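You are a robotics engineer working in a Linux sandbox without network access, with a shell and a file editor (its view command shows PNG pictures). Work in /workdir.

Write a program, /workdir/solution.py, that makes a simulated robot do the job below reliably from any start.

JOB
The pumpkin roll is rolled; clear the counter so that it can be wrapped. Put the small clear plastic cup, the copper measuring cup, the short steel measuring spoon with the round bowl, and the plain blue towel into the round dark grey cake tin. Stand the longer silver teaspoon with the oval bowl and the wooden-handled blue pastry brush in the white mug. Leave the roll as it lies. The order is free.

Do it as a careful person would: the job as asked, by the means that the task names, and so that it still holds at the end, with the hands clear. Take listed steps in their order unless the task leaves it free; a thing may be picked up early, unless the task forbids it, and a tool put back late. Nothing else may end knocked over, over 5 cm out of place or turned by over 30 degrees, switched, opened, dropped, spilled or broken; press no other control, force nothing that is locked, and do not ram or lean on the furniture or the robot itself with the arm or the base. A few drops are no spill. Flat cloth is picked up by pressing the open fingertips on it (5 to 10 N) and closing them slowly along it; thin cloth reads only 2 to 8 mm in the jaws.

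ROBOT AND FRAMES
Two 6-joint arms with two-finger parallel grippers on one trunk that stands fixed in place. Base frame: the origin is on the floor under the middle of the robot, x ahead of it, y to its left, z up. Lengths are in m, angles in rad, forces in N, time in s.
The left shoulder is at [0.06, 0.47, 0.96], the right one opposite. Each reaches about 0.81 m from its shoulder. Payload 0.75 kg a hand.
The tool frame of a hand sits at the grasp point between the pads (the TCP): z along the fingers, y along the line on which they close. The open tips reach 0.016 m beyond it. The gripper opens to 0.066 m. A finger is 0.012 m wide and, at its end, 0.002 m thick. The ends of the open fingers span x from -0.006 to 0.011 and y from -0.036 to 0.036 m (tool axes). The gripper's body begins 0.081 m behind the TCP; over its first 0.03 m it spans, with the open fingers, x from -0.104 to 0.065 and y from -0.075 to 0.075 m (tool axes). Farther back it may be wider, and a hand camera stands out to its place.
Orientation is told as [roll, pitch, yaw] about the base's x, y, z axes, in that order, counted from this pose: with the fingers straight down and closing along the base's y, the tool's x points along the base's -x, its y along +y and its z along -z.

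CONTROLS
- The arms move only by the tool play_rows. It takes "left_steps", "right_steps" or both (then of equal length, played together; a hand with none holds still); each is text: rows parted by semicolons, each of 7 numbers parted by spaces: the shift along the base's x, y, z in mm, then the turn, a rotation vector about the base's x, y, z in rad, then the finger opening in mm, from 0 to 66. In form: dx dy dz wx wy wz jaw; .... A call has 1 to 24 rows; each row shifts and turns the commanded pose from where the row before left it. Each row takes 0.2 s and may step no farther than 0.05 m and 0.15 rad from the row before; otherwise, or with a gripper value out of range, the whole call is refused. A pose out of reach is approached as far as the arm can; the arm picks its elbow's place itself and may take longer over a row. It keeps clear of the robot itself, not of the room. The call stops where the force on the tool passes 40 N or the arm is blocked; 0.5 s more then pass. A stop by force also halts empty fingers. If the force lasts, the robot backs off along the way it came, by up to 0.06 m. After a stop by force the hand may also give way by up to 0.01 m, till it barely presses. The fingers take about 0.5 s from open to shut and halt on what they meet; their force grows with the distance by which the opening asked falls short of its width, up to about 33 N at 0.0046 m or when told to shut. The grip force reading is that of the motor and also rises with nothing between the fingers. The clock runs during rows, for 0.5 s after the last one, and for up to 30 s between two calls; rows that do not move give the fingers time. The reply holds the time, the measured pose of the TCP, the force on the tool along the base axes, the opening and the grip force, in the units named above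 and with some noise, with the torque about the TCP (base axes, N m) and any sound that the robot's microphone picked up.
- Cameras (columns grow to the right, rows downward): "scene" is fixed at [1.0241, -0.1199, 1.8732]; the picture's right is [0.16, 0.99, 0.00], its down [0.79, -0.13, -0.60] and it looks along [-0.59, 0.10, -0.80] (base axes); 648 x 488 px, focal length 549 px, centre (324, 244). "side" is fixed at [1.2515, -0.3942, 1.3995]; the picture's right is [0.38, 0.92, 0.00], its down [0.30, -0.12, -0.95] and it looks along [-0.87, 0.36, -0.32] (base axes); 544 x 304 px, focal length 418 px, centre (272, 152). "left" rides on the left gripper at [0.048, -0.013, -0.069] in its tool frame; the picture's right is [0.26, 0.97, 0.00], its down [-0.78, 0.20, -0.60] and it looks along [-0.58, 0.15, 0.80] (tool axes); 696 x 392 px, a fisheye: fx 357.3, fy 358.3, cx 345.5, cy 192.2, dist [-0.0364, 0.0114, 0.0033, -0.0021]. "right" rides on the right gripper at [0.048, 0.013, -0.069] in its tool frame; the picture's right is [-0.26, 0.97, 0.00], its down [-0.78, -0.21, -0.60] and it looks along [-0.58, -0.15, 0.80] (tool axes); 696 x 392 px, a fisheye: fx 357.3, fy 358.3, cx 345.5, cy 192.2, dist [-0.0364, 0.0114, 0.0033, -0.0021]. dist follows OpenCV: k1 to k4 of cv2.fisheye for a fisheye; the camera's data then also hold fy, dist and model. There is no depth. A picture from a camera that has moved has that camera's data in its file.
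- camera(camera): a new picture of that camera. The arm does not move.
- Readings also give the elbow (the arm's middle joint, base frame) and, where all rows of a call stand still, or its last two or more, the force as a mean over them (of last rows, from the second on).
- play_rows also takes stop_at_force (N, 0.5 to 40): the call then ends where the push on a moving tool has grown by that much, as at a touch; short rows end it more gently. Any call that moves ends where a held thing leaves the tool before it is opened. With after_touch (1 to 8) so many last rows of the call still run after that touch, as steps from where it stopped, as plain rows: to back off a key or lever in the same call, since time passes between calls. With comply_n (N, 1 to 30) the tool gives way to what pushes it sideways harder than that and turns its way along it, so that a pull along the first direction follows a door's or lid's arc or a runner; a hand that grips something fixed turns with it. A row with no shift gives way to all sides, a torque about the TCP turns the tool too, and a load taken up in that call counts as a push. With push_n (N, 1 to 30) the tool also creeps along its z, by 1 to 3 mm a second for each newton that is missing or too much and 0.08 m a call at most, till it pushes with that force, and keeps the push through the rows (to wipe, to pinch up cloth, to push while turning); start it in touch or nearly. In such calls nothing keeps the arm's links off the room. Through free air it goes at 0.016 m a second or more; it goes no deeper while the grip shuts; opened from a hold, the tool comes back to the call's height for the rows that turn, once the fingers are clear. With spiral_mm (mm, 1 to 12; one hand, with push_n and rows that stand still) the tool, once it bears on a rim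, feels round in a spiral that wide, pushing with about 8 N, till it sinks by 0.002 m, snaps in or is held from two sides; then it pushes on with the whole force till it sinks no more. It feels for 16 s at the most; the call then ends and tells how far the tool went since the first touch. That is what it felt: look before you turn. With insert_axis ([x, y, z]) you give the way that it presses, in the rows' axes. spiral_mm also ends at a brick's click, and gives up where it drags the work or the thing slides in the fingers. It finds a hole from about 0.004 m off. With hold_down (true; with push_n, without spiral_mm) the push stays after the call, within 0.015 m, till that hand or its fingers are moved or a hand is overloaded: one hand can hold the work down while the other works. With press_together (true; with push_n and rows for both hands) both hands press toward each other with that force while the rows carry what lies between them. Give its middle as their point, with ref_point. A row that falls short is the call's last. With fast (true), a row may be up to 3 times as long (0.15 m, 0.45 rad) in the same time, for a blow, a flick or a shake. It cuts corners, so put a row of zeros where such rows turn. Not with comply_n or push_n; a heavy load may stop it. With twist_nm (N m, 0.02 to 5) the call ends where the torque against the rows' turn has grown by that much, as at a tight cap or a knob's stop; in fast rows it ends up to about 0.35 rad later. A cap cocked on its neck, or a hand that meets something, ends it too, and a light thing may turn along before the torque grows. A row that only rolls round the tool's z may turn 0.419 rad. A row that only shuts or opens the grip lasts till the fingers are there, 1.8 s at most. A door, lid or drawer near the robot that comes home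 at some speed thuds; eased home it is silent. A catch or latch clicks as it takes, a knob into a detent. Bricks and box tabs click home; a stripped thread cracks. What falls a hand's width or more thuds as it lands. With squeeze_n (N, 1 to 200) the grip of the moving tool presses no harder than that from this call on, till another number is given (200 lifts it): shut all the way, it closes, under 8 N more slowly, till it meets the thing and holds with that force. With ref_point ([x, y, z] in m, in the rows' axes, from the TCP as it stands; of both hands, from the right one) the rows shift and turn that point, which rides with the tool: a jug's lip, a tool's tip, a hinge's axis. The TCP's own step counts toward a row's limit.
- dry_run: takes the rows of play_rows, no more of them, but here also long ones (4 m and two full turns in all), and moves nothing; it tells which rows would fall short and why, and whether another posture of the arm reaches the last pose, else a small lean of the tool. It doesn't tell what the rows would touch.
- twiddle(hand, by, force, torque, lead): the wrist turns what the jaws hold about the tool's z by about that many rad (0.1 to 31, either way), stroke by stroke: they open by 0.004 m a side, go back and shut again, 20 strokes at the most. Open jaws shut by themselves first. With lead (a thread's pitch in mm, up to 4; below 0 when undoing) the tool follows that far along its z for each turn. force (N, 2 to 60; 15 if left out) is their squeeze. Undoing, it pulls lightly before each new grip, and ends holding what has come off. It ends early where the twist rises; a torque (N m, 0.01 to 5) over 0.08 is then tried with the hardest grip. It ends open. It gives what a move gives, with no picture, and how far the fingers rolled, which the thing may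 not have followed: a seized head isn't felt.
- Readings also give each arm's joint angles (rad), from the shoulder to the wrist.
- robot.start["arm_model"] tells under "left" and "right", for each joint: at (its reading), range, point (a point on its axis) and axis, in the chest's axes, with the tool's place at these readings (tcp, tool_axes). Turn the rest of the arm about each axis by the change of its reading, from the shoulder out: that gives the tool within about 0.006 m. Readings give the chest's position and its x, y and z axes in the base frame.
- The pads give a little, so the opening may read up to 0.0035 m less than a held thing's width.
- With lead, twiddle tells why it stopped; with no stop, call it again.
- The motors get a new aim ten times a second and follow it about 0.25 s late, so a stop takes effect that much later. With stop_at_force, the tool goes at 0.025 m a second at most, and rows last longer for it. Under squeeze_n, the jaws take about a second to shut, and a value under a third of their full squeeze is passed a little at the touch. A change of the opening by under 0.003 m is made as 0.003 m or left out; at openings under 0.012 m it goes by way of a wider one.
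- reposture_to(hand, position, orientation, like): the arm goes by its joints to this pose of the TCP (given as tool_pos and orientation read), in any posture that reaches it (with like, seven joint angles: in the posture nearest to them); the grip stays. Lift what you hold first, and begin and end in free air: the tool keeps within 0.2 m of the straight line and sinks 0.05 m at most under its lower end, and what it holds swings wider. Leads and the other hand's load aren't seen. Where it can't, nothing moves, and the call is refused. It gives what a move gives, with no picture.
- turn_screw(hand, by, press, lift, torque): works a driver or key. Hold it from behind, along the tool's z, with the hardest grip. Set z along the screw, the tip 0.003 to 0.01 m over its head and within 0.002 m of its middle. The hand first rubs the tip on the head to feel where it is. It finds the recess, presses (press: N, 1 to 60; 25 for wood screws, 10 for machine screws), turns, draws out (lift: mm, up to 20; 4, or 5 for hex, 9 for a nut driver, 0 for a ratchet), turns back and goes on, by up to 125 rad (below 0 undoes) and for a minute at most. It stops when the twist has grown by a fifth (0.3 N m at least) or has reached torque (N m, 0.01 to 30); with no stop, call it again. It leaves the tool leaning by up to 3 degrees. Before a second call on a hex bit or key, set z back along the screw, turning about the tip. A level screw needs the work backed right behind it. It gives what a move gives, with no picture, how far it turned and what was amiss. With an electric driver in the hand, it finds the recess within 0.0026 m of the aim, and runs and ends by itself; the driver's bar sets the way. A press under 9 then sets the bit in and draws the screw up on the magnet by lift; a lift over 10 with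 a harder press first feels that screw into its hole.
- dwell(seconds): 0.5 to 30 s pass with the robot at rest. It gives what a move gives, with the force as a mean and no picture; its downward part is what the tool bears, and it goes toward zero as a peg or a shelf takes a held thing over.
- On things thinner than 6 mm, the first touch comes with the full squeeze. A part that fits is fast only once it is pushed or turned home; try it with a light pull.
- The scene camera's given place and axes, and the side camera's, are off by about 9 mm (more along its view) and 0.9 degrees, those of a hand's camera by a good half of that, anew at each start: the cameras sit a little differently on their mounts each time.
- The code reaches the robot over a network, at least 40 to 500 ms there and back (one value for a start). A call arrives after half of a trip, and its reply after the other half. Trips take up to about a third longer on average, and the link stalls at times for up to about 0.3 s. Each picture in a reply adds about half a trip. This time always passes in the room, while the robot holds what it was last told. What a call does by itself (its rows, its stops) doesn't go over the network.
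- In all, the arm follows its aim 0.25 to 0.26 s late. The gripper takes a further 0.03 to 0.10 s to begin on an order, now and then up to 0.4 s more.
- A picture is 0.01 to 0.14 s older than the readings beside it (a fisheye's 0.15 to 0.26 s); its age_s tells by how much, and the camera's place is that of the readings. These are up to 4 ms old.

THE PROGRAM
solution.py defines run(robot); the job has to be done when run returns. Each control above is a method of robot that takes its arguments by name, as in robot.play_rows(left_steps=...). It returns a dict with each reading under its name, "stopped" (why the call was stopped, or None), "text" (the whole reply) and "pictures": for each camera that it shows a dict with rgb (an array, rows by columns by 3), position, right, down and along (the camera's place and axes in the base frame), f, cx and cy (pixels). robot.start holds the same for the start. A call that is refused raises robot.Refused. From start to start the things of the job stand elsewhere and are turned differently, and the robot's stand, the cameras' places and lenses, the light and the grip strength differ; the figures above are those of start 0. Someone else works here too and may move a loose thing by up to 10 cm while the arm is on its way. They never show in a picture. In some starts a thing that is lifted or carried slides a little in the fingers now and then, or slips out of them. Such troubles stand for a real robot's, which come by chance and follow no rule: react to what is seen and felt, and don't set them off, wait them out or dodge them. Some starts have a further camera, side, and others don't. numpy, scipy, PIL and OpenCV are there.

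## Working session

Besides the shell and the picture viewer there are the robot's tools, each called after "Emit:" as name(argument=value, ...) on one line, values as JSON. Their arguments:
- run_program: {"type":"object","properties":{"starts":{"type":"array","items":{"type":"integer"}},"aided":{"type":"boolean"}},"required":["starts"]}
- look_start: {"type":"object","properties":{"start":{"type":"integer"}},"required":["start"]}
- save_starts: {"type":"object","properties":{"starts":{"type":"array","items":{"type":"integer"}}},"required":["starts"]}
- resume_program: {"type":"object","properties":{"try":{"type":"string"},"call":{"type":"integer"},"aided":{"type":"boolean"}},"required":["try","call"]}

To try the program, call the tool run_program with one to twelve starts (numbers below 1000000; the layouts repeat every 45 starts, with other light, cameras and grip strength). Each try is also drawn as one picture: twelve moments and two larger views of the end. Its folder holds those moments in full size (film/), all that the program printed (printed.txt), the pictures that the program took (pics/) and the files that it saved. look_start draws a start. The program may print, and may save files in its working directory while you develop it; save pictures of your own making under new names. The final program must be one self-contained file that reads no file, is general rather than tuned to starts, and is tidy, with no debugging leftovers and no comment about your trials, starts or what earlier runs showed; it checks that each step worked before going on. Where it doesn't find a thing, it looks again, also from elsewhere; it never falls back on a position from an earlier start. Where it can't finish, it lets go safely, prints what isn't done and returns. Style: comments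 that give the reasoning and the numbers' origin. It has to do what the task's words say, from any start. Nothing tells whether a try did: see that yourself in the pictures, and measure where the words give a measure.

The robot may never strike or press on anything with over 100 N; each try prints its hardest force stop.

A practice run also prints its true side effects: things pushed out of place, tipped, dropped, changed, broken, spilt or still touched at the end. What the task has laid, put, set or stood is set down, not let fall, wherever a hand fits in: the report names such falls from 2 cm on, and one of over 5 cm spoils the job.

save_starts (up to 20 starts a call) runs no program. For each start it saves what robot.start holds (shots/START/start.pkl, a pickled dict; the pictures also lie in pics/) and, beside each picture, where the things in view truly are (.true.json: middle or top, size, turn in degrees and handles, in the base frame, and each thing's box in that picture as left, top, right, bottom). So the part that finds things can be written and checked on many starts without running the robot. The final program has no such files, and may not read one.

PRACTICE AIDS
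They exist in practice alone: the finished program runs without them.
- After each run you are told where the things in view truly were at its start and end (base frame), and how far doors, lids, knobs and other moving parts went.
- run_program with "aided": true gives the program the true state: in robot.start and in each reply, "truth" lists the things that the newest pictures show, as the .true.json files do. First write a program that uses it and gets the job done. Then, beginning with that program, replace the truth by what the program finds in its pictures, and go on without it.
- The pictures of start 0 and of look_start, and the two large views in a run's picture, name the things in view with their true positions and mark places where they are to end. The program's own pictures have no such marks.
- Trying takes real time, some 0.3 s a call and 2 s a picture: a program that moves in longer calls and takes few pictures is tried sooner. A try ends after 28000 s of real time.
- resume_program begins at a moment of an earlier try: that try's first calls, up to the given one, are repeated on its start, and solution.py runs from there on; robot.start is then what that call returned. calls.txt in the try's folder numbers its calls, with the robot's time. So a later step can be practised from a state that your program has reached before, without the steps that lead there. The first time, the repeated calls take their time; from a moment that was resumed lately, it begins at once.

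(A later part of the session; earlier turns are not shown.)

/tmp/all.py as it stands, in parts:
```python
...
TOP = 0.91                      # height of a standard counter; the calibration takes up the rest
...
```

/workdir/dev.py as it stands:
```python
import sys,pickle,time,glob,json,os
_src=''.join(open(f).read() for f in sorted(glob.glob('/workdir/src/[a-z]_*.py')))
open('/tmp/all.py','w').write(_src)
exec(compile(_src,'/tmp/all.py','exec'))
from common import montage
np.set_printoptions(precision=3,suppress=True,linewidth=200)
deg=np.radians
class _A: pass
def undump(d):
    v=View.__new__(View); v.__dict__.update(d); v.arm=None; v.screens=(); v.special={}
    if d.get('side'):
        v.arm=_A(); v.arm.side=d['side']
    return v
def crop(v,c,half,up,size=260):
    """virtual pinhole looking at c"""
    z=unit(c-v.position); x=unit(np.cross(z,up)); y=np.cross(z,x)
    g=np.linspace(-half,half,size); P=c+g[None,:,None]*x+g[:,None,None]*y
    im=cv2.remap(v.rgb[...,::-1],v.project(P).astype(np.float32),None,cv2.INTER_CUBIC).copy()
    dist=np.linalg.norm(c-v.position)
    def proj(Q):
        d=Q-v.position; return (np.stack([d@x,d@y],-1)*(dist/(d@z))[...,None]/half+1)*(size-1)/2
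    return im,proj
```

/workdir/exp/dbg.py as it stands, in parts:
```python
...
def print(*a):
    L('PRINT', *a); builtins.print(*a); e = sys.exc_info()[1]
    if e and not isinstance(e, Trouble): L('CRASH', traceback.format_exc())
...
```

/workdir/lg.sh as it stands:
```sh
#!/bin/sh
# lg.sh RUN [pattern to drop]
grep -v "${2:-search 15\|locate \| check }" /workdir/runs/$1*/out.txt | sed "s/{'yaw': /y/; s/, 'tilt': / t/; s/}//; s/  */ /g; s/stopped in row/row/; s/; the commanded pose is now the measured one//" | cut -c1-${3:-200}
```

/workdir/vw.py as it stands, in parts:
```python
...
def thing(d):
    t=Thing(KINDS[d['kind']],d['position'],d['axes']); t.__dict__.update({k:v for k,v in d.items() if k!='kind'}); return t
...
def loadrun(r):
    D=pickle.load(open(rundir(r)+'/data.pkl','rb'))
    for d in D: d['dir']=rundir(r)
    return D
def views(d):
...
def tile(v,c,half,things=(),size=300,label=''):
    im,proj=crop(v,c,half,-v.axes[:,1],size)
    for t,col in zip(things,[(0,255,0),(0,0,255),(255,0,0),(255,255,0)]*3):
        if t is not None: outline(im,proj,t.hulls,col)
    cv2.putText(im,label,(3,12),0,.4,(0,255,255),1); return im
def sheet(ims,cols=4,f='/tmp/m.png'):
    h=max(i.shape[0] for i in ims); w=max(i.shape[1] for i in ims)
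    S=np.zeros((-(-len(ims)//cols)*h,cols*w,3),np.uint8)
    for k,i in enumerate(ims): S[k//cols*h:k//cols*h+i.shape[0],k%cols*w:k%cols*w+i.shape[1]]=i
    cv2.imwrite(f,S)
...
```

Emit:
run_program(starts=[115,116,117,118,119,120,121], aided=true)

```text
start 115: the program ran to its end; ended at 655 s after 290 calls; force stops 0; side effects: none; picture: runs/039_start115/film.png
truly, at the start (base frame, m): small clear cup middle [0.545, 0.117, 0.936], turned 132.0 degrees; cake tin middle [0.455, 0.3, 0.947], turned 90.0 degrees; copper measuring cup middle [0.568, 0.079, 0.925], turned 78.0 degrees; steel measuring spoon middle [0.45, 0.134, 0.917], turned 90.0 degrees; plain tea towel middle [0.469, 0.51, 0.912], its own corners [[0.571, 0.429, 0.91], [0.572, 0.435, 0.912], [0.564, 0.433, 0.914], [0.562, 0.431, 0.916]], 26% lying open; teaspoon middle [0.348, 0.097, 0.917], turned 145.0 degrees; mug middle [0.559, -0.077, 0.957], turned 162.0 degrees; pastry brush middle [0.38, 0.01, 0.916], turned 180.0 degrees; dial middle [0.51, -0.31, 0.958], turned to 0.0 degrees (shut 0.0, open 355.0); stand mixer speed dial middle [0.575, -0.667, 1.198], turned to 0.0 degrees (shut 0.0, open 120.0); kitchen timer middle [0.51, -0.31, 0.927], turned 100.0 degrees; kitchen scale middle [0.59, -0.46, 0.919], turned 90.0 degrees; left sink cover middle [0.57, 0.307, 0.903], turned 90.0 degrees; stand mixer head middle [0.649, -0.74, 1.196], turned to -0.0 degrees (shut 0.0, open 50.0); kitchen scale tare button middle [0.676, -0.405, 0.929], slid to -0.0 (shut 0.0, open 0.002)
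truly, at the end (base frame, m): small clear cup middle [0.527, 0.294, 0.933], turned -157.0 degrees; cake tin middle [0.455, 0.3, 0.947], turned 90.0 degrees; copper measuring cup middle [0.417, 0.27, 0.929], turned -25.0 degrees; steel measuring spoon middle [0.455, 0.342, 0.921], turned -13.0 degrees; plain tea towel middle [0.462, 0.295, 0.941], its own corners [[0.504, 0.227, 0.914], [0.503, 0.233, 0.914], [0.519, 0.264, 0.914], [0.534, 0.353, 0.914]], 13% lying open; teaspoon middle [0.57, -0.103, 0.98], turned 113.0 degrees; mug middle [0.559, -0.077, 0.957], turned 162.0 degrees; pastry brush middle [0.546, -0.093, 1.008], turned 23.0 degrees; dial middle [0.51, -0.31, 0.958], turned to 0.0 degrees (shut 0.0, open 355.0); kitchen timer middle [0.51, -0.31, 0.927], turned 100.0 degrees; pumpkin roll middle [0.48, 0.681, 0.945]; stand mixer speed dial middle [0.575, -0.667, 1.198], turned to 0.0 degrees (shut 0.0, open 120.0); kitchen scale middle [0.59, -0.46, 0.919], turned 90.0 degrees; left sink cover middle [0.57, 0.307, 0.903], turned 90.0 degrees; right sink cover middle [0.57, 0.603, 0.903], turned 90.0 degrees; kitchen scale tare button middle [0.676, -0.405, 0.929], slid to -0.0 (shut 0.0, open 0.002)
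truly, parts that move: dial turns from 0 (shut) to 355 (open) degrees: 0 at the start, 0 to 0 on the way, 0 at the end; stand mixer speed dial turns from 0 (shut) to 120 (open) degrees: 0 at the start, 0 to 0 on the way, 0 at the end; stand mixer head turns from 0 (shut) to 50 (open) degrees: -0 at the start, -0 to -0 on the way, -0 at the end; kitchen scale tare button slides from 0 (shut) to 2 (open) mm: -0 at the start, -0 to -0 on the way, -0 at the end
The counter is cleared.

start 116: the program ran to its end; ended at 840 s after 379 calls; force stops 0; side effects: none; picture: runs/039_start116/film.png
truly, at the start (base frame, m): small clear cup middle [0.595, 0.067, 0.936], turned 132.0 degrees; cake tin middle [0.505, 0.25, 0.947], turned 90.0 degrees; copper measuring cup middle [0.618, 0.029, 0.925], turned 78.0 degrees; steel measuring spoon middle [0.5, 0.084, 0.917], turned 90.0 degrees; plain tea towel middle [0.519, 0.46, 0.912], its own corners [[0.621, 0.379, 0.91], [0.622, 0.385, 0.912], [0.614, 0.383, 0.914], [0.612, 0.381, 0.916]], 26% lying open; teaspoon middle [0.4, 0.03, 0.917], turned -180.0 degrees; mug middle [0.546, -0.16, 0.957], turned -75.0 degrees; pastry brush middle [0.441, -0.032, 0.916], turned 179.0 degrees; pumpkin roll middle [0.53, 0.631, 0.945]; right sink cover middle [0.62, 0.553, 0.903], turned 90.0 degrees; steel handled bowl middle [0.478, 0.8, 0.984], turned -110.0 degrees; dial middle [0.56, -0.36, 0.958], turned to 0.0 degrees (shut 0.0, open 355.0)
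truly, at the end (base frame, m): small clear cup middle [0.565, 0.214, 0.938], turned 161.0 degrees; cake tin middle [0.505, 0.25, 0.947], turned 90.0 degrees; copper measuring cup middle [0.475, 0.207, 0.929], turned -4.0 degrees; steel measuring spoon middle [0.517, 0.28, 0.917], turned -113.0 degrees; plain tea towel middle [0.498, 0.238, 0.935], its own corners [[0.538, 0.16, 0.914], [0.55, 0.196, 0.92], [0.56, 0.181, 0.929], [0.557, 0.177, 0.93]], 12% lying open; teaspoon middle [0.48, -0.006, 0.917], turned 177.0 degrees; mug middle [0.546, -0.16, 0.957], turned -75.0 degrees; pastry brush middle [0.441, -0.032, 0.916], turned 179.0 degrees; dial middle [0.56, -0.36, 0.958], turned to 0.0 degrees (shut 0.0, open 355.0); kitchen timer middle [0.56, -0.36, 0.927], turned 100.0 degrees; pumpkin roll middle [0.53, 0.631, 0.945]; right sink cover middle [0.62, 0.553, 0.903], turned 90.0 degrees; kitchen scale middle [0.64, -0.51, 0.919], turned 90.0 degrees; left sink cover middle [0.62, 0.257, 0.903], turned 90.0 degrees
truly, parts that move: dial turns from 0 (shut) to 355 (open) degrees: 0 at the start, 0 to 0 on the way, 0 at the end; kitchen scale tare button slides from 0 (shut) to 2 (open) mm: -0 at the start, -0 to -0 on the way, -0 at the end; stand mixer speed dial turns from 0 (shut) to 120 (open) degrees: 0 at the start, 0 to 0 on the way, 0 at the end; tap lever turns from 0 (shut) to 55 (open) degrees: 0 at the start, 0 to 0 on the way, 0 at the end
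the measuring spoon is not seen in the cake tin
the fingers missed the teaspoon
the fingers missed the teaspoon
the teaspoon is hard to get at, and has to wait
no way to take the teaspoon to the mug
no way to take the pastry brush to the mug
no way to take the teaspoon to the mug
no way to take the pastry brush to the mug
no way to take the teaspoon to the mug
no way to take the pastry brush to the mug
Not put away: teaspoon, pastry brush

start 117: the program ran to its end; ended at 597 s after 300 calls; force stops 0; side effects: none; picture: runs/039_start117/film.png
truly, at the start (base frame, m): small clear cup middle [0.545, 0.167, 0.936], turned 132.0 degrees; cake tin middle [0.455, 0.35, 0.947], turned 90.0 degrees; copper measuring cup middle [0.568, 0.129, 0.925], turned 78.0 degrees; steel measuring spoon middle [0.45, 0.184, 0.917], turned 90.0 degrees; plain tea towel middle [0.469, 0.56, 0.912], its own corners [[0.571, 0.479, 0.91], [0.572, 0.485, 0.912], [0.564, 0.483, 0.914], [0.562, 0.481, 0.916]], 26% lying open; teaspoon middle [0.344, 0.161, 0.917], turned -114.0 degrees; mug middle [0.593, -0.005, 0.957], turned -38.0 degrees; pastry brush middle [0.38, 0.06, 0.916], turned 180.0 degrees; stand mixer speed dial middle [0.575, -0.617, 1.198], turned to 0.0 degrees (shut 0.0, open 120.0); dial middle [0.51, -0.26, 0.958], turned to 0.0 degrees (shut 0.0, open 355.0); kitchen timer middle [0.51, -0.26, 0.927], turned 100.0 degrees; kitchen scale middle [0.59, -0.41, 0.919], turned 90.0 degrees; stand mixer head middle [0.649, -0.69, 1.196], turned to -0.0 degrees (shut 0.0, open 50.0); stand mixer middle [0.66, -0.69, 1.022], turned 90.0 degrees; left sink cover middle [0.57, 0.357, 0.903], turned 90.0 degrees
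truly, at the end (base frame, m): small clear cup middle [0.494, 0.315, 0.941], turned 119.0 degrees; cake tin middle [0.455, 0.35, 0.947], turned 90.0 degrees; copper measuring cup middle [0.445, 0.391, 0.929], turned -141.0 degrees; steel measuring spoon middle [0.426, 0.311, 0.917], turned -31.0 degrees; plain tea towel middle [0.456, 0.351, 0.942], its own corners [[0.402, 0.401, 0.915], [0.366, 0.367, 0.915], [0.368, 0.371, 0.92], [0.369, 0.379, 0.925]], 13% lying open; teaspoon middle [0.593, -0.018, 0.984], turned 113.0 degrees; mug middle [0.593, -0.005, 0.957], turned -38.0 degrees; pastry brush middle [0.61, 0.004, 1.01], turned 164.0 degrees; dial middle [0.51, -0.26, 0.958], turned to 0.0 degrees (shut 0.0, open 355.0); stand mixer speed dial middle [0.575, -0.617, 1.198], turned to 0.0 degrees (shut 0.0, open 120.0); kitchen timer middle [0.51, -0.26, 0.927], turned 100.0 degrees; left sink cover middle [0.57, 0.357, 0.903], turned 90.0 degrees; kitchen scale middle [0.59, -0.41, 0.919], turned 90.0 degrees; pumpkin roll middle [0.48, 0.731, 0.945]; right sink cover middle [0.57, 0.653, 0.903], turned 90.0 degrees
truly, parts that move: stand mixer speed dial turns from 0 (shut) to 120 (open) degrees: 0 at the start, 0 to 0 on the way, 0 at the end; dial turns from 0 (shut) to 355 (open) degrees: 0 at the start, 0 to 0 on the way, 0 at the end; stand mixer head turns from 0 (shut) to 50 (open) degrees: -0 at the start, -0 to -0 on the way, -0 at the end; kitchen scale tare button slides from 0 (shut) to 2 (open) mm: -0 at the start, -0 to -0 on the way, -0 at the end
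the fingers missed the pastry brush
the left arm stopped: stopped in row 15 (left hand): the held thing left the tool; the commanded pose is now the measured one
The counter is cleared.

start 118: the program ran to its end; ended at 937 s after 475 calls; force stops 5, the hardest at 40 N; side effects: none; picture: runs/039_start118/film.png
truly, at the start (base frame, m): small clear cup middle [0.595, 0.117, 0.936], turned 132.0 degrees; cake tin middle [0.505, 0.3, 0.947], turned 90.0 degrees; copper measuring cup middle [0.618, 0.079, 0.925], turned 78.0 degrees; steel measuring spoon middle [0.5, 0.134, 0.917], turned 90.0 degrees; plain tea towel middle [0.519, 0.51, 0.912], its own corners [[0.621, 0.429, 0.91], [0.622, 0.435, 0.912], [0.614, 0.433, 0.914], [0.612, 0.431, 0.916]], 26% lying open; teaspoon middle [0.4, 0.08, 0.917], turned -180.0 degrees; mug middle [0.613, -0.178, 0.957], turned 92.0 degrees; pastry brush middle [0.443, 0.021, 0.916], turned 173.0 degrees; dial middle [0.56, -0.31, 0.958], turned to 0.0 degrees (shut 0.0, open 355.0); stand mixer speed dial middle [0.625, -0.667, 1.198], turned to 0.0 degrees (shut 0.0, open 120.0); kitchen timer middle [0.56, -0.31, 0.927], turned 100.0 degrees; kitchen scale middle [0.64, -0.46, 0.919], turned 90.0 degrees
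truly, at the end (base frame, m): small clear cup middle [0.541, 0.277, 0.931], turned -102.0 degrees; cake tin middle [0.505, 0.3, 0.947], turned 90.0 degrees; copper measuring cup middle [0.474, 0.247, 0.929], turned -14.0 degrees; steel measuring spoon middle [0.512, 0.328, 0.917], turned -152.0 degrees; plain tea towel middle [0.512, 0.303, 0.943], its own corners [[0.592, 0.279, 0.914], [0.591, 0.288, 0.919], [0.589, 0.289, 0.926], [0.593, 0.288, 0.931]], 13% lying open; teaspoon middle [0.628, -0.171, 0.985], turned -85.0 degrees; mug middle [0.614, -0.178, 0.957], turned 92.0 degrees; pastry brush middle [0.591, -0.221, 1.013], turned 48.0 degrees; dial middle [0.56, -0.31, 0.958], turned to 0.0 degrees (shut 0.0, open 355.0); kitchen timer middle [0.56, -0.31, 0.927], turned 100.0 degrees; pumpkin roll middle [0.53, 0.681, 0.945]; stand mixer speed dial middle [0.625, -0.667, 1.198], turned to 0.0 degrees (shut 0.0, open 120.0); left sink cover middle [0.619, 0.307, 0.903], turned 90.0 degrees; kitchen scale middle [0.64, -0.46, 0.919], turned 90.0 degrees
truly, parts that move: dial turns from 0 (shut) to 355 (open) degrees: 0 at the start, 0 to 0 on the way, 0 at the end; stand mixer speed dial turns from 0 (shut) to 120 (open) degrees: 0 at the start, 0 to 0 on the way, 0 at the end; kitchen scale tare button slides from 0 (shut) to 2 (open) mm: -0 at the start, -0 to -0 on the way, -0 at the end; tap lever turns from 0 (shut) to 55 (open) degrees: 0 at the start, 0 to 0 on the way, 0 at the end
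the left arm stopped: stopped in row 6 (left hand): the held thing left the tool; the commanded pose is now the measured one
the fingers missed the clear cup
the copper cup is hard to get at, and has to wait
the left arm stopped: stopped in row 6 (left hand): the held thing left the tool; the commanded pose is now the measured one
the left arm stopped: stopped in row 4 (left hand): the force on the tool passed its limit at 40 N (the readings are from after the stop); the commanded pose is now the measured one
the left arm stopped: stopped in row 3 (left hand): the force on the tool passed its limit at 40 N (the readings are from after the stop); the commanded pose is now the measured one
the left arm stopped: stopped in row 4 (left hand): the force on the tool passed its limit at 40 N (the readings are from after the stop); the commanded pose is now the measured one
The counter is cleared.

start 119: the program ran to its end; ended at 791 s after 359 calls; force stops 0; side effects: none; picture: runs/039_start119/film.png
truly, at the start (base frame, m): small clear cup middle [0.595, 0.017, 0.936], turned 132.0 degrees; cake tin middle [0.505, 0.2, 0.947], turned 90.0 degrees; copper measuring cup middle [0.618, -0.021, 0.925], turned 78.0 degrees; steel measuring spoon middle [0.5, 0.034, 0.917], turned 90.0 degrees; plain tea towel middle [0.519, 0.41, 0.912], its own corners [[0.621, 0.329, 0.91], [0.622, 0.335, 0.912], [0.614, 0.333, 0.914], [0.612, 0.331, 0.916]], 26% lying open; teaspoon middle [0.4, -0.02, 0.917], turned -180.0 degrees; mug middle [0.625, -0.228, 0.957], turned -169.0 degrees; pastry brush middle [0.43, -0.09, 0.916], turned 180.0 degrees; pumpkin roll middle [0.53, 0.581, 0.945]; dial middle [0.56, -0.41, 0.958], turned to 0.0 degrees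 (shut 0.0, open 355.0); kitchen timer middle [0.56, -0.41, 0.927], turned 100.0 degrees; steel handled bowl middle [0.478, 0.75, 0.984], turned -110.0 degrees; right sink cover middle [0.62, 0.503, 0.903], turned 90.0 degrees; kitchen scale middle [0.64, -0.56, 0.919], turned 90.0 degrees
truly, at the end (base frame, m): small clear cup middle [0.576, 0.178, 0.938], turned 175.0 degrees; cake tin middle [0.505, 0.2, 0.947], turned 90.0 degrees; copper measuring cup middle [0.485, 0.156, 0.929], turned -9.0 degrees; steel measuring spoon middle [0.515, 0.232, 0.917], turned -136.0 degrees; plain tea towel middle [0.507, 0.191, 0.936], its own corners [[0.564, 0.124, 0.914], [0.568, 0.129, 0.915], [0.564, 0.128, 0.918], [0.562, 0.125, 0.92]], 11% lying open; teaspoon middle [0.711, -0.181, 0.984], turned -161.0 degrees; mug middle [0.668, -0.191, 0.957], turned -172.0 degrees; pastry brush middle [0.716, -0.192, 1.008], turned 177.0 degrees; dial middle [0.56, -0.41, 0.958], turned to 0.0 degrees (shut 0.0, open 355.0); pumpkin roll middle [0.53, 0.581, 0.945]; kitchen timer middle [0.56, -0.41, 0.927], turned 100.0 degrees; right sink cover middle [0.62, 0.503, 0.903], turned 90.0 degrees; steel handled bowl middle [0.478, 0.75, 0.984], turned -110.0 degrees
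truly, parts that move: dial turns from 0 (shut) to 355 (open) degrees: 0 at the start, 0 to 0 on the way, 0 at the end; kitchen scale tare button slides from 0 (shut) to 2 (open) mm: -0 at the start, -0 to -0 on the way, -0 at the end; tap lever turns from 0 (shut) to 55 (open) degrees: 0 at the start, 0 to 0 on the way, 0 at the end
the copper cup slides in the fingers
the left arm stopped: stopped in row 2 (left hand): the held thing left the tool; the commanded pose is now the measured one
the copper cup slides in the fingers
The counter is cleared.

start 120: the program ran to its end; ended at 796 s after 393 calls; force stops 0; side effects: none; picture: runs/039_start120/film.png
truly, at the start (base frame, m): small clear cup middle [0.645, 0.167, 0.936], turned 132.0 degrees; cake tin middle [0.555, 0.35, 0.947], turned 90.0 degrees; copper measuring cup middle [0.668, 0.129, 0.925], turned 78.0 degrees; steel measuring spoon middle [0.55, 0.184, 0.917], turned 90.0 degrees; plain tea towel middle [0.569, 0.56, 0.912], its own corners [[0.671, 0.479, 0.91], [0.672, 0.485, 0.912], [0.664, 0.483, 0.914], [0.662, 0.481, 0.916]], 26% lying open; teaspoon middle [0.448, 0.144, 0.917], turned -175.0 degrees; mug middle [0.657, -0.061, 0.957], turned 112.0 degrees; pastry brush middle [0.534, 0.047, 0.916], turned -176.0 degrees; stand mixer speed dial middle [0.675, -0.617, 1.198], turned to 0.0 degrees (shut 0.0, open 120.0); dial middle [0.61, -0.26, 0.958], turned to 0.0 degrees (shut 0.0, open 355.0); kitchen timer middle [0.61, -0.26, 0.927], turned 100.0 degrees
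truly, at the end (base frame, m): small clear cup middle [0.599, 0.326, 0.939], turned 49.0 degrees; cake tin middle [0.555, 0.35, 0.947], turned 90.0 degrees; copper measuring cup middle [0.533, 0.301, 0.929], turned 12.0 degrees; steel measuring spoon middle [0.538, 0.38, 0.917], turned -128.0 degrees; plain tea towel middle [0.555, 0.346, 0.941], its own corners [[0.576, 0.311, 0.914], [0.65, 0.345, 0.914], [0.65, 0.341, 0.915], [0.65, 0.34, 0.918]], 11% lying open; teaspoon middle [0.64, -0.092, 0.984], turned 49.0 degrees; mug middle [0.657, -0.061, 0.957], turned 112.0 degrees; pastry brush middle [0.632, -0.085, 1.009], turned 17.0 degrees; dial middle [0.61, -0.26, 0.958], turned to 0.0 degrees (shut 0.0, open 355.0); kitchen timer middle [0.61, -0.26, 0.927], turned 100.0 degrees; stand mixer speed dial middle [0.675, -0.617, 1.198], turned to 0.0 degrees (shut 0.0, open 120.0)
truly, parts that move: stand mixer speed dial turns from 0 (shut) to 120 (open) degrees: 0 at the start, 0 to 0 on the way, 0 at the end; dial turns from 0 (shut) to 355 (open) degrees: 0 at the start, 0 to 0 on the way, 0 at the end; kitchen scale tare button slides from 0 (shut) to 2 (open) mm: -0 at the start, -0 to -0 on the way, -0 at the end; tap lever turns from 0 (shut) to 55 (open) degrees: 0 at the start, 0 to 0 on the way, 0 at the end
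the clear cup is not seen in the cake tin
no longer in its place: pastry brush
The counter is cleared.

start 121: the program ran to its end; ended at 638 s after 328 calls; force stops 1, the hardest at 40 N; side effects: none; picture: runs/039_start121/film.png
truly, at the start (base frame, m): small clear cup middle [0.545, 0.067, 0.936], turned 132.0 degrees; cake tin middle [0.455, 0.25, 0.947], turned 90.0 degrees; copper measuring cup middle [0.568, 0.029, 0.925], turned 78.0 degrees; steel measuring spoon middle [0.45, 0.084, 0.917], turned 90.0 degrees; plain tea towel middle [0.469, 0.46, 0.912], its own corners [[0.571, 0.379, 0.91], [0.572, 0.385, 0.912], [0.564, 0.383, 0.914], [0.562, 0.381, 0.916]], 26% lying open; teaspoon middle [0.35, 0.03, 0.917], turned -180.0 degrees; mug middle [0.535, -0.141, 0.957], turned 9.0 degrees; pastry brush middle [0.38, -0.04, 0.916], turned 180.0 degrees; dial middle [0.51, -0.36, 0.958], turned to 0.0 degrees (shut 0.0, open 355.0); pumpkin roll middle [0.48, 0.631, 0.945]; kitchen timer middle [0.51, -0.36, 0.927], turned 100.0 degrees; stand mixer speed dial middle [0.575, -0.717, 1.198], turned to 0.0 degrees (shut 0.0, open 120.0); kitchen scale middle [0.59, -0.51, 0.919], turned 90.0 degrees; right sink cover middle [0.57, 0.553, 0.903], turned 90.0 degrees; steel handled bowl middle [0.428, 0.8, 0.984], turned -110.0 degrees; left sink cover middle [0.57, 0.257, 0.903], turned 90.0 degrees
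truly, at the end (base frame, m): small clear cup middle [0.524, 0.216, 0.932], turned -164.0 degrees; cake tin middle [0.455, 0.25, 0.947], turned 90.0 degrees; copper measuring cup middle [0.46, 0.296, 0.929], turned -146.0 degrees; steel measuring spoon middle [0.421, 0.223, 0.917], turned -42.0 degrees; plain tea towel middle [0.456, 0.254, 0.939], its own corners [[0.513, 0.205, 0.914], [0.507, 0.199, 0.917], [0.502, 0.195, 0.918], [0.504, 0.185, 0.918]], 12% lying open; teaspoon middle [0.51, -0.165, 0.981], turned 103.0 degrees; mug middle [0.535, -0.141, 0.957], turned 9.0 degrees; pastry brush middle [0.496, -0.167, 1.008], turned 53.0 degrees; dial middle [0.51, -0.36, 0.958], turned to 0.0 degrees (shut 0.0, open 355.0); kitchen timer middle [0.51, -0.36, 0.927], turned 100.0 degrees; pumpkin roll middle [0.48, 0.631, 0.945]; right sink cover middle [0.57, 0.553, 0.903], turned 90.0 degrees; kitchen scale middle [0.59, -0.51, 0.919], turned 90.0 degrees; left sink cover middle [0.57, 0.257, 0.903], turned 90.0 degrees
truly, parts that move: dial turns from 0 (shut) to 355 (open) degrees: 0 at the start, 0 to 0 on the way, 0 at the end; stand mixer speed dial turns from 0 (shut) to 120 (open) degrees: 0 at the start, 0 to 0 on the way, 0 at the end; kitchen scale tare button slides from 0 (shut) to 2 (open) mm: -0 at the start, -0 to -0 on the way, -0 at the end
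the left arm stopped: stopped in row 3 (left hand): the force on the tool passed its limit at 40 N (the readings are from after the stop); the commanded pose is now the measured one
no longer in its place: pastry brush
The counter is cleared.
```

```bash
cd /workdir && ./lg.sh 039_start116 'search \| check \|locate ' 190 | sed -n '/stow measuring/,/audit/p' | head -70
```

```text
[112 242s] === stow measuring spoon
[119 253s] direct 4.7 ('left', 'tilt 24 roll 0 cost 2.2 open 55', 'x 0.000', 'drop', 'tilt 21 roll 0 cost 2.5 open 48') 2s
[127 276s] reach miss [ 0. -0.5 0.4] turn [-0.1 -0. -0.4] F [ 3.2 -2.4 5.8]
[128 277s] shut opening 34.7 grip 33.2
[131 283s] lifted opening 34.7
[131 283s] drop tilt 19 roll 0 cost 2.4 open 48 [522.4 301.1 936.5] lean 84 end 1
[138 300s] reach miss [ 0.3 0.1 -3.5] turn [ 0.3 0.6 -0.2] F [ 1.5 -1.3 5.4]
[138 300s] let go at opening 34.7
[145 308s] PRINT the measuring spoon is not seen in the cake tin
[145 308s] === stow measuring spoon
[171 359s] === stow teaspoon
[178 370s] direct 24.3 ('left', 'tilt 8 roll -6 cost 6.1 open 27', 'x 0.090', 'drop', 'tilt 92 roll -2 cost 18.2 open 31') 2s
[180 378s] relay 3.4 ('left', 'tilt 27 roll 0 cost 0.7 open 27', 'teaspoon [394.9 134.4 914.5] yaw -99 rest 0') 7s
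[187 396s] reach miss [ 0.5 -1.1 3.8] turn [-0.4 -0.4 -0.2] F [ 2.6 -7.2 9.6]
[188 398s] shut opening 0.0 grip 25.7
[190 401s] PRINT the fingers missed the teaspoon
[190 401s] let go at opening 26.9
[191 402s] === stow teaspoon
[214 441s] direct inf None 1s
[216 448s] relay 23.3 ('right', 'tilt 38 roll 0 cost 3.8 open 27', 'teaspoon [ 508.5 -232.2 914.5] yaw -95 rest 0') 11s
[217 448s] relay 14.8 ('right', 'tilt 42 roll 0 cost 3.4 open 27', 'teaspoon [410.3 20.3 914.5] yaw 82 rest 0') 10s
[224 482s] reach miss [1.5 1.7 6.4] turn [ 0.7 -0.5 -0.3] F [-1.8 0.3 4.7]
[225 483s] shut opening 0.0 grip 25.9
[227 487s] PRINT the fingers missed the teaspoon
[227 487s] let go at opening 26.9
[228 488s] === stow teaspoon
[235 498s] direct inf None 1s
[237 507s] relay inf None 1s
[238 507s] relay inf None 1s
[238 507s] PRINT the teaspoon is hard to get at, and has to wait
[238 507s] === stow teaspoon
[245 520s] direct inf None 1s
[247 528s] relay inf None 1s
[248 528s] relay inf None 1s
[248 528s] rake inf None 5s
[248 528s] PRINT no way to take the teaspoon to the mug
[248 528s] === stow pastry brush
[256 559s] direct inf None 1s
[258 567s] relay inf None 1s
[259 567s] relay inf None 1s
[259 567s] PRINT no way to take the pastry brush to the mug
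[259 567s] === audit
```

```bash
cd /workdir && ./lg.sh 039_start118 'search \| check \|locate ' 200 | sed -n '1,/stow measuring/p' | head -70; grep -h -B4 -A3 STOPPED runs/039_start118/out.txt | grep -v 'search \| check ' | cut -c1-330 | tail -50; grep -B5 -A3 STOPPED runs/039_start121/out.txt | cut -c1-330
```

```text
[ 50 89s] calibrate True 15 8s
[ 50 89s] towel (array([522.7, 509.6, 910. ]), 318.84000000000003) [0.519, 0.51, 0.912]
[ 50 89s] === stow clear cup
[ 57 130s] direct 6.1 ('left', 'tilt 26 roll -8 cost 4.4 open 66', 'x 0.000', 'drop', 'tilt 15 roll -4 cost 1.7 open 61') 1s
[ 64 142s] reach miss [1.1 1.4 2.8] turn [-0. -0.8 0.2] F [ 4.9 -2.6 6.5]
[ 65 144s] shut opening 46.8 grip 6.6
[ 68 149s] lifted opening 46.5
[ 68 149s] drop tilt 17 roll -5 cost 1.6 open 61 [544. 261.1 943.9] lean 17 end 1
[ 69 153s] STOPPED row 6 (left hand): the held thing left the tool time: 152.6 left_tool_pos: [0.5513, 0.2255, 1.0658] left_orientation: [-0.173, 0.372, 2.091] left_force: [1.9, -0.6, 1.0] left_ft_tor
[ 69 153s] PRINT the left arm stopped: row 6 (left hand): the held thing left the tool
[ 69 153s] let go at opening 0.0
[ 70 154s] === stow clear cup
[ 90 195s] direct 8.3 ('left', 'tilt 47 roll -8 cost 6.9 open 64', 'x 0.000', 'drop', 'tilt 30 roll -5 cost 1.5 open 56') 1s
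[ 98 214s] reach miss [ 0.4 1.3 -1.5] turn [0.2 0.7 0. ] F [-1. -0.9 4.5]
[ 99 216s] shut opening 53.6 grip 6.7
[101 219s] PRINT the fingers missed the clear cup
[101 219s] let go at opening 64.8
[102 220s] === stow clear cup
[109 229s] direct 6.8 ('left', 'tilt 40 roll 6 cost 4.6 open 66', 'x 0.000', 'drop', 'tilt 17 roll 2 cost 2.2 open 58') 1s
[117 248s] reach miss [-0.9 -0.5 -1. ] turn [-0. 0.2 -0.2] F [-1. -0.8 4.3]
[118 249s] shut opening 53.9 grip 7.2
[121 254s] lifted opening 53.6
[121 254s] drop tilt 17 roll 2 cost 2.1 open 58 [533.2 255.2 941.2] lean 33 end 1
[128 272s] reach miss [ 0.4 -0.2 1.1] turn [ 0.1 -0.1 -0.1] F [ 3.4 -2.4 6.2]
[128 272s] let go at opening 46.2
[135 281s] === stow copper cup
[142 292s] direct inf None 0s
[144 298s] relay 19.7 ('left', 'tilt 58 roll 15 cost 12.3 open 66', 'copper cup [411.9 151. 925. ] yaw 113 rest 0') 5s
[144 298s] PRINT the copper cup is hard to get at, and has to wait
[144 298s] === stow measuring spoon
[ 64  142s]   reach miss [1.1 1.4 2.8] turn [-0.  -0.8  0.2] F [ 4.9 -2.6  6.5]
[ 65  144s]   shut opening 46.8 grip 6.6
[ 68  149s]   lifted opening 46.5
[ 68  149s]   drop tilt 17 roll -5 cost 1.6 open 61 [544.  261.1 943.9] lean 17 end 1
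[ 69  153s] STOPPED stopped in row 6 (left hand): the held thing left the tool; the commanded pose is now the measured one time: 152.6 left_tool_pos: [0.5513, 0.2255, 1.0658] left_orientation: [-0.173, 0.372, 2.091] left_force: [1.9, -0.6, 1.0] left_ft_torque: [-0.09, 0.09, -0.02] left_opening: 0.0 left_grasp_force: 0.0 left_joi
[ 69  153s] PRINT the left arm stopped: stopped in row 6 (left hand): the held thing left the tool; the commanded pose is now the measured one
[ 69  153s]   let go at opening 0.0
[ 70  154s] === stow clear cup
--
[184  369s] relay 6.0 ('left', 'tilt 2 roll 0 cost 0.9 open 27', 'teaspoon [511.6 111.3 914.5] yaw -161 rest 0') 6s
[191  385s]   reach miss [ 0.1 -1.6  2.5] turn [-0.3 -0.1 -0.2] F [ 16.3 -18.9   3.2]
[192  386s]   shut opening 7.1 grip 22.9
[195  391s] STOPPED stopped in row 6 (left hand): the held thing left the tool; the commanded pose is now the measured one time: 390.6 left_tool_pos: [0.4373, 0.0792, 0.9748] left_orientation: [0.025, -0.065, 0.021] left_force: [9.2, -9.6, 6.7] left_ft_torque: [0.26, 0.28, -0.01] left_opening: 0.0 left_grasp_force: 18.3 left_joi
[195  391s] PRINT the left arm stopped: stopped in row 6 (left hand): the held thing left the tool; the commanded pose is now the measured one
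[195  391s]   let go at opening 0.0
[196  392s] === stow teaspoon
--
[280  542s] relay 20.6 ('left', 'tilt 57 roll 4 cost 9.9 open 66', 'copper cup [409.2 136.5 925. ] yaw 87 rest 0') 7s
[287  560s]   reach miss [-0.3 -0.3  4.9] turn [-0.2 -0.1 -0.1] F [-31.   16.8   1.4]
[288  561s]   shut opening 54.2 grip 5.7
[289  563s] STOPPED stopped in row 5 (left hand): the force on the tool passed its limit at 40 N (the readings are from after the stop); the commanded pose is now the measured one time: 562.9 left_tool_pos: [0.7015, 0.074, 0.9348] left_orientation: [0.274, -0.972, -0.902] left_force: [-28.9, 17.2, -2.3] left_ft_torque: [-0.25, -
[292  567s] STOPPED stopped in row 4 (left hand): the force on the tool passed its limit at 40 N (the readings are from after the stop); the commanded pose is now the measured one time: 566.8 left_tool_pos: [0.6983, 0.0766, 0.9441] left_orientation: [0.275, -0.972, -0.904] left_force: [-28.9, 17.7, -1.8] left_ft_torque: [-0.17, 
[292  567s] PRINT the left arm stopped: stopped in row 4 (left hand): the force on the tool passed its limit at 40 N (the readings are from after the stop); the commanded pose is now the measured one
[292  567s] === stow copper cup
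[292  567s] locate copper cup
[294  569s] STOPPED stopped in row 3 (left hand): the force on the tool passed its limit at 40 N (the readings are from after the stop); the commanded pose is now the measured one time: 569.0 left_tool_pos: [0.6971, 0.0764, 0.9744] left_orientation: [0.312, -1.004, -0.941] left_force: [-24.1, 13.3, -2.3] left_ft_torque: [-0.07, 
[294  569s] PRINT the left arm stopped: stopped in row 3 (left hand): the force on the tool passed its limit at 40 N (the readings are from after the stop); the commanded pose is now the measured one
[294  569s] === stow copper cup
[294  569s] locate copper cup
--
[306  592s] relay 15.9 ('left', 'tilt 57 roll 16 cost 8.2 open 66', 'copper cup [441.7  96.8 925. ] yaw 98 rest 0') 8s
[313  611s]   reach miss [1.3 2.3 3.8] turn [0.  0.  0.4] F [-30.4  19.8   1.5]
[314  612s]   shut opening 54.2 grip 5.6
[315  614s] STOPPED stopped in row 4 (left hand): the force on the tool passed its limit at 40 N (the readings are from after the stop); the commanded pose is now the measured one time: 613.6 left_tool_pos: [0.6987, 0.0752, 0.9348] left_orientation: [0.174, -0.976, -0.71] left_force: [-23.4, 15.3, -2.2] left_ft_torque: [-0.13, -
[318  618s] STOPPED stopped in row 4 (left hand): the force on the tool passed its limit at 40 N (the readings are from after the stop); the commanded pose is now the measured one time: 617.5 left_tool_pos: [0.695, 0.0773, 0.9473] left_orientation: [0.173, -0.972, -0.707] left_force: [-21.3, 12.9, -0.8] left_ft_torque: [-0.09, -
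[318  618s] PRINT the left arm stopped: stopped in row 4 (left hand): the force on the tool passed its limit at 40 N (the readings are from after the stop); the commanded pose is now the measured one
[318  618s] === stow copper cup
[318  618s] locate copper cup
[159  309s]   check 2 cake :0.28/0.38/2 mug:0.37/0.42/3 pastr:0.39/0.46/6 teasp:0.53/0.65/2
[161  313s]   reach miss [ 0.7 -1.   1. ] turn [-0.2  0.1 -0.1] F [ 14.9 -18.9  17.1]
[162  314s]   shut opening 6.7 grip 32.7
[165  319s]   lifted opening 6.7
[165  319s]   drop tilt 92 roll 2 cost 5.1 open 31 [ 491.1 -124.5 1026.8] lean 5 end 1
[166  321s] STOPPED stopped in row 3 (left hand): the force on the tool passed its limit at 40 N (the readings are from after the stop); the commanded pose is now the measured one time: 320.8 left_tool_pos: [0.3784, 0.0294, 1.0017] left_orientation: [-0.081, 0.063, 0.035] left_force: [-14.9, 19.4, -7.7] left_ft_torque: [-0.17, -
[166  321s] PRINT the left arm stopped: stopped in row 3 (left hand): the force on the tool passed its limit at 40 N (the readings are from after the stop); the commanded pose is now the measured one
[168  323s]   drop tilt 91 roll 4 cost 5.1 open 31 [ 490.8 -127.6 1026.9] lean 5 end 1
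[173  332s]   check 2 cake :0.31/0.54/3 mug:0.44/1.20/2 pastr:0.38/0.36/2
```

```bash
cd /workdir && sed -n '/stow teaspoon/,/stow pastry/p' runs/039_start116/out.txt | cut -c1-220 | head -60; python - <<'EOF'
from vw import *
D=loadrun('039_start116'); ims=[]
for d in D:
    if 170<d['n']<258 and d['tag'] in('look','check'):
        T=[thing(t) for k,t in d['things'].items() if k in('teaspoon','pastry brush')]
        for v in views(d)[:2]:
            if v.side: ims.append(tile(v,np.array([.44,0,TOP]),.13,T,label='%s %d'%(d['tag'],d['n'])))
print(len(ims)); sheet(ims[:12])
EOF
```

```text
[171  359s] === stow teaspoon
[171  359s] locate teaspoon
[178  370s]   search 3 teaspoon [349.   27.  914.5] yaw 0 rest 0 sc 0.63 seen 2.15 ['0.33', '0.32'] TRUE@178 [400.  30. 917.] {'yaw': -180.0, 'tilt': 0} 1s
[178  370s]   check 3 cake :x mug:0.32/0.39/4 pastr:0.43/0.86/3 teasp:0.64/2.16/0
[178  370s] direct 24.3 ('left', 'tilt 8 roll -6 cost 6.1 open 27', 'x 0.090', 'drop', 'tilt 92 roll -2 cost 18.2 open 31') 2s
[180  378s] relay 3.4 ('left', 'tilt 27 roll 0 cost 0.7 open 27', 'teaspoon [394.9 134.4 914.5] yaw -99 rest 0') 7s
[185  392s]   check 2 cake :0.40/0.38/2 mug:x pastr:0.34/0.18/4 teasp:x
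[187  396s]   reach miss [ 0.5 -1.1  3.8] turn [-0.4 -0.4 -0.2] F [ 2.6 -7.2  9.6]
[188  398s]   shut opening 0.0 grip 25.7
[190  401s] PRINT the fingers missed the teaspoon
[190  401s]   let go at opening 26.9
[191  402s] === stow teaspoon
[191  402s] locate teaspoon
[198  412s]   search 3 teaspoon [430.5  -7.  914.5] yaw 4 rest 0 sc 0.62 seen 0.74 ['0.08', '0.07'] TRUE@198 [481.  -1. 917.] {'yaw': -175.0, 'tilt': 13} 1s
[200  418s]   search 1 teaspoon [430.  -13.  914.5] yaw 9 rest 0 sc 0.32 seen 0.38 ['0.25', '0.21'] TRUE@200 [481.  -1. 917.] {'yaw': -175.0, 'tilt': 13} 1s
[207  430s]   search 3 teaspoon [430.5  -7.  914.5] yaw 5 rest 0 sc 0.58 seen 0.64 ['0.07', '0.07'] TRUE@207 [481.  -1. 917.] {'yaw': -175.0, 'tilt': 13} 1s
[214  441s]   search 3 teaspoon [430.5  -8.5 914.5] yaw 6 rest 0 sc 0.53 seen 2.09 ['0.30', '0.12'] TRUE@214 [481.  -1. 917.] {'yaw': -175.0, 'tilt': 13} 1s
[214  441s]   check 3 cake :x mug:0.34/0.39/4 pastr:0.47/2.09/2 teasp:0.53/2.09/0
[214  441s] direct inf None 1s
[216  448s] relay 23.3 ('right', 'tilt 38 roll 0 cost 3.8 open 27', 'teaspoon [ 508.5 -232.2  914.5] yaw -95 rest 0') 11s
[217  448s] relay 14.8 ('right', 'tilt 42 roll 0 cost 3.4 open 27', 'teaspoon [410.3  20.3 914.5] yaw 82 rest 0') 10s
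[222  477s]   check 2 cake :x mug:x pastr:0.30/0.39/4 teasp:0.33/0.39/4
[224  482s]   reach miss [1.5 1.7 6.4] turn [ 0.7 -0.5 -0.3] F [-1.8  0.3  4.7]
[225  483s]   shut opening 0.0 grip 25.9
[227  487s] PRINT the fingers missed the teaspoon
[227  487s]   let go at opening 26.9
[228  488s] === stow teaspoon
[228  488s] locate teaspoon
[235  498s]   search 3 teaspoon [430.5  -5.  914.5] yaw -2 rest 0 sc 0.60 seen 2.08 ['0.27', '0.12'] TRUE@235 [480.  -6. 917.] {'yaw': 177.0, 'tilt': 0} 2s
[235  498s]   check 3 cake :x mug:0.41/1.26/2 pastr:0.48/1.59/1 teasp:0.58/2.15/1
[235  498s] direct inf None 1s
[237  507s] relay inf None 1s
[238  507s] relay inf None 1s
[238  507s] PRINT the teaspoon is hard to get at, and has to wait
[238  507s] === stow teaspoon
[238  507s] locate teaspoon
[245  520s]   search 3 teaspoon [430.5  -5.5 914.5] yaw 357 rest 0 sc 0.58 seen 2.15 ['0.27', '0.19'] TRUE@245 [480.  -6. 917.] {'yaw': 177.0, 'tilt': 0} 1s
[245  520s]   check 3 cake :x mug:0.42/0.88/2 pastr:0.49/1.64/2 teasp:0.59/2.14/0
[245  520s] direct inf None 1s
[247  528s] relay inf None 1s
[248  528s] relay inf None 1s
[248  528s] rake inf None 5s
[248  528s] PRINT no way to take the teaspoon to the mug
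[248  528s] === stow pastry brush
[275  601s] === stow teaspoon
[275  601s] locate teaspoon
[282  614s]   search 3 teaspoon [430.5  -5.5 914.5] yaw 357 rest 0 sc 0.55 seen 2.16 ['0.26', '0.16'] TRUE@282 [480.  -6. 917.] {'yaw': 177.0, 'tilt': 0} 1s
[282  614s]   check 3 cake :x mug:0.41/1.35/2 pastr:0.45/1.96/1 teasp:0.57/2.15/0
[282  614s] direct inf None 1s
[284  622s] relay inf None 1s
[285  622s] relay inf None 1s
[285  622s] rake inf None 4s
[285  622s] PRINT no way to take the teaspoon to the mug
[285  622s] === stow pastry brush
[311  684s] === stow teaspoon
[311  684s] locate teaspoon
[318  697s]   search 3 teaspoon [431.   -6.  914.5] yaw 357 rest 0 sc 0.56 seen 2.16 ['0.27', '0.11'] TRUE@318 [480.  -6. 917.] {'yaw': 177.0, 'tilt': 0} 1s
[318  697s]   check 3 cake :x mug:0.40/1.37/2 pastr:0.44/1.90/2 teasp:0.58/2.12/0
[318  697s] direct inf None 1s
[320  705s] relay inf None 1s
18
```

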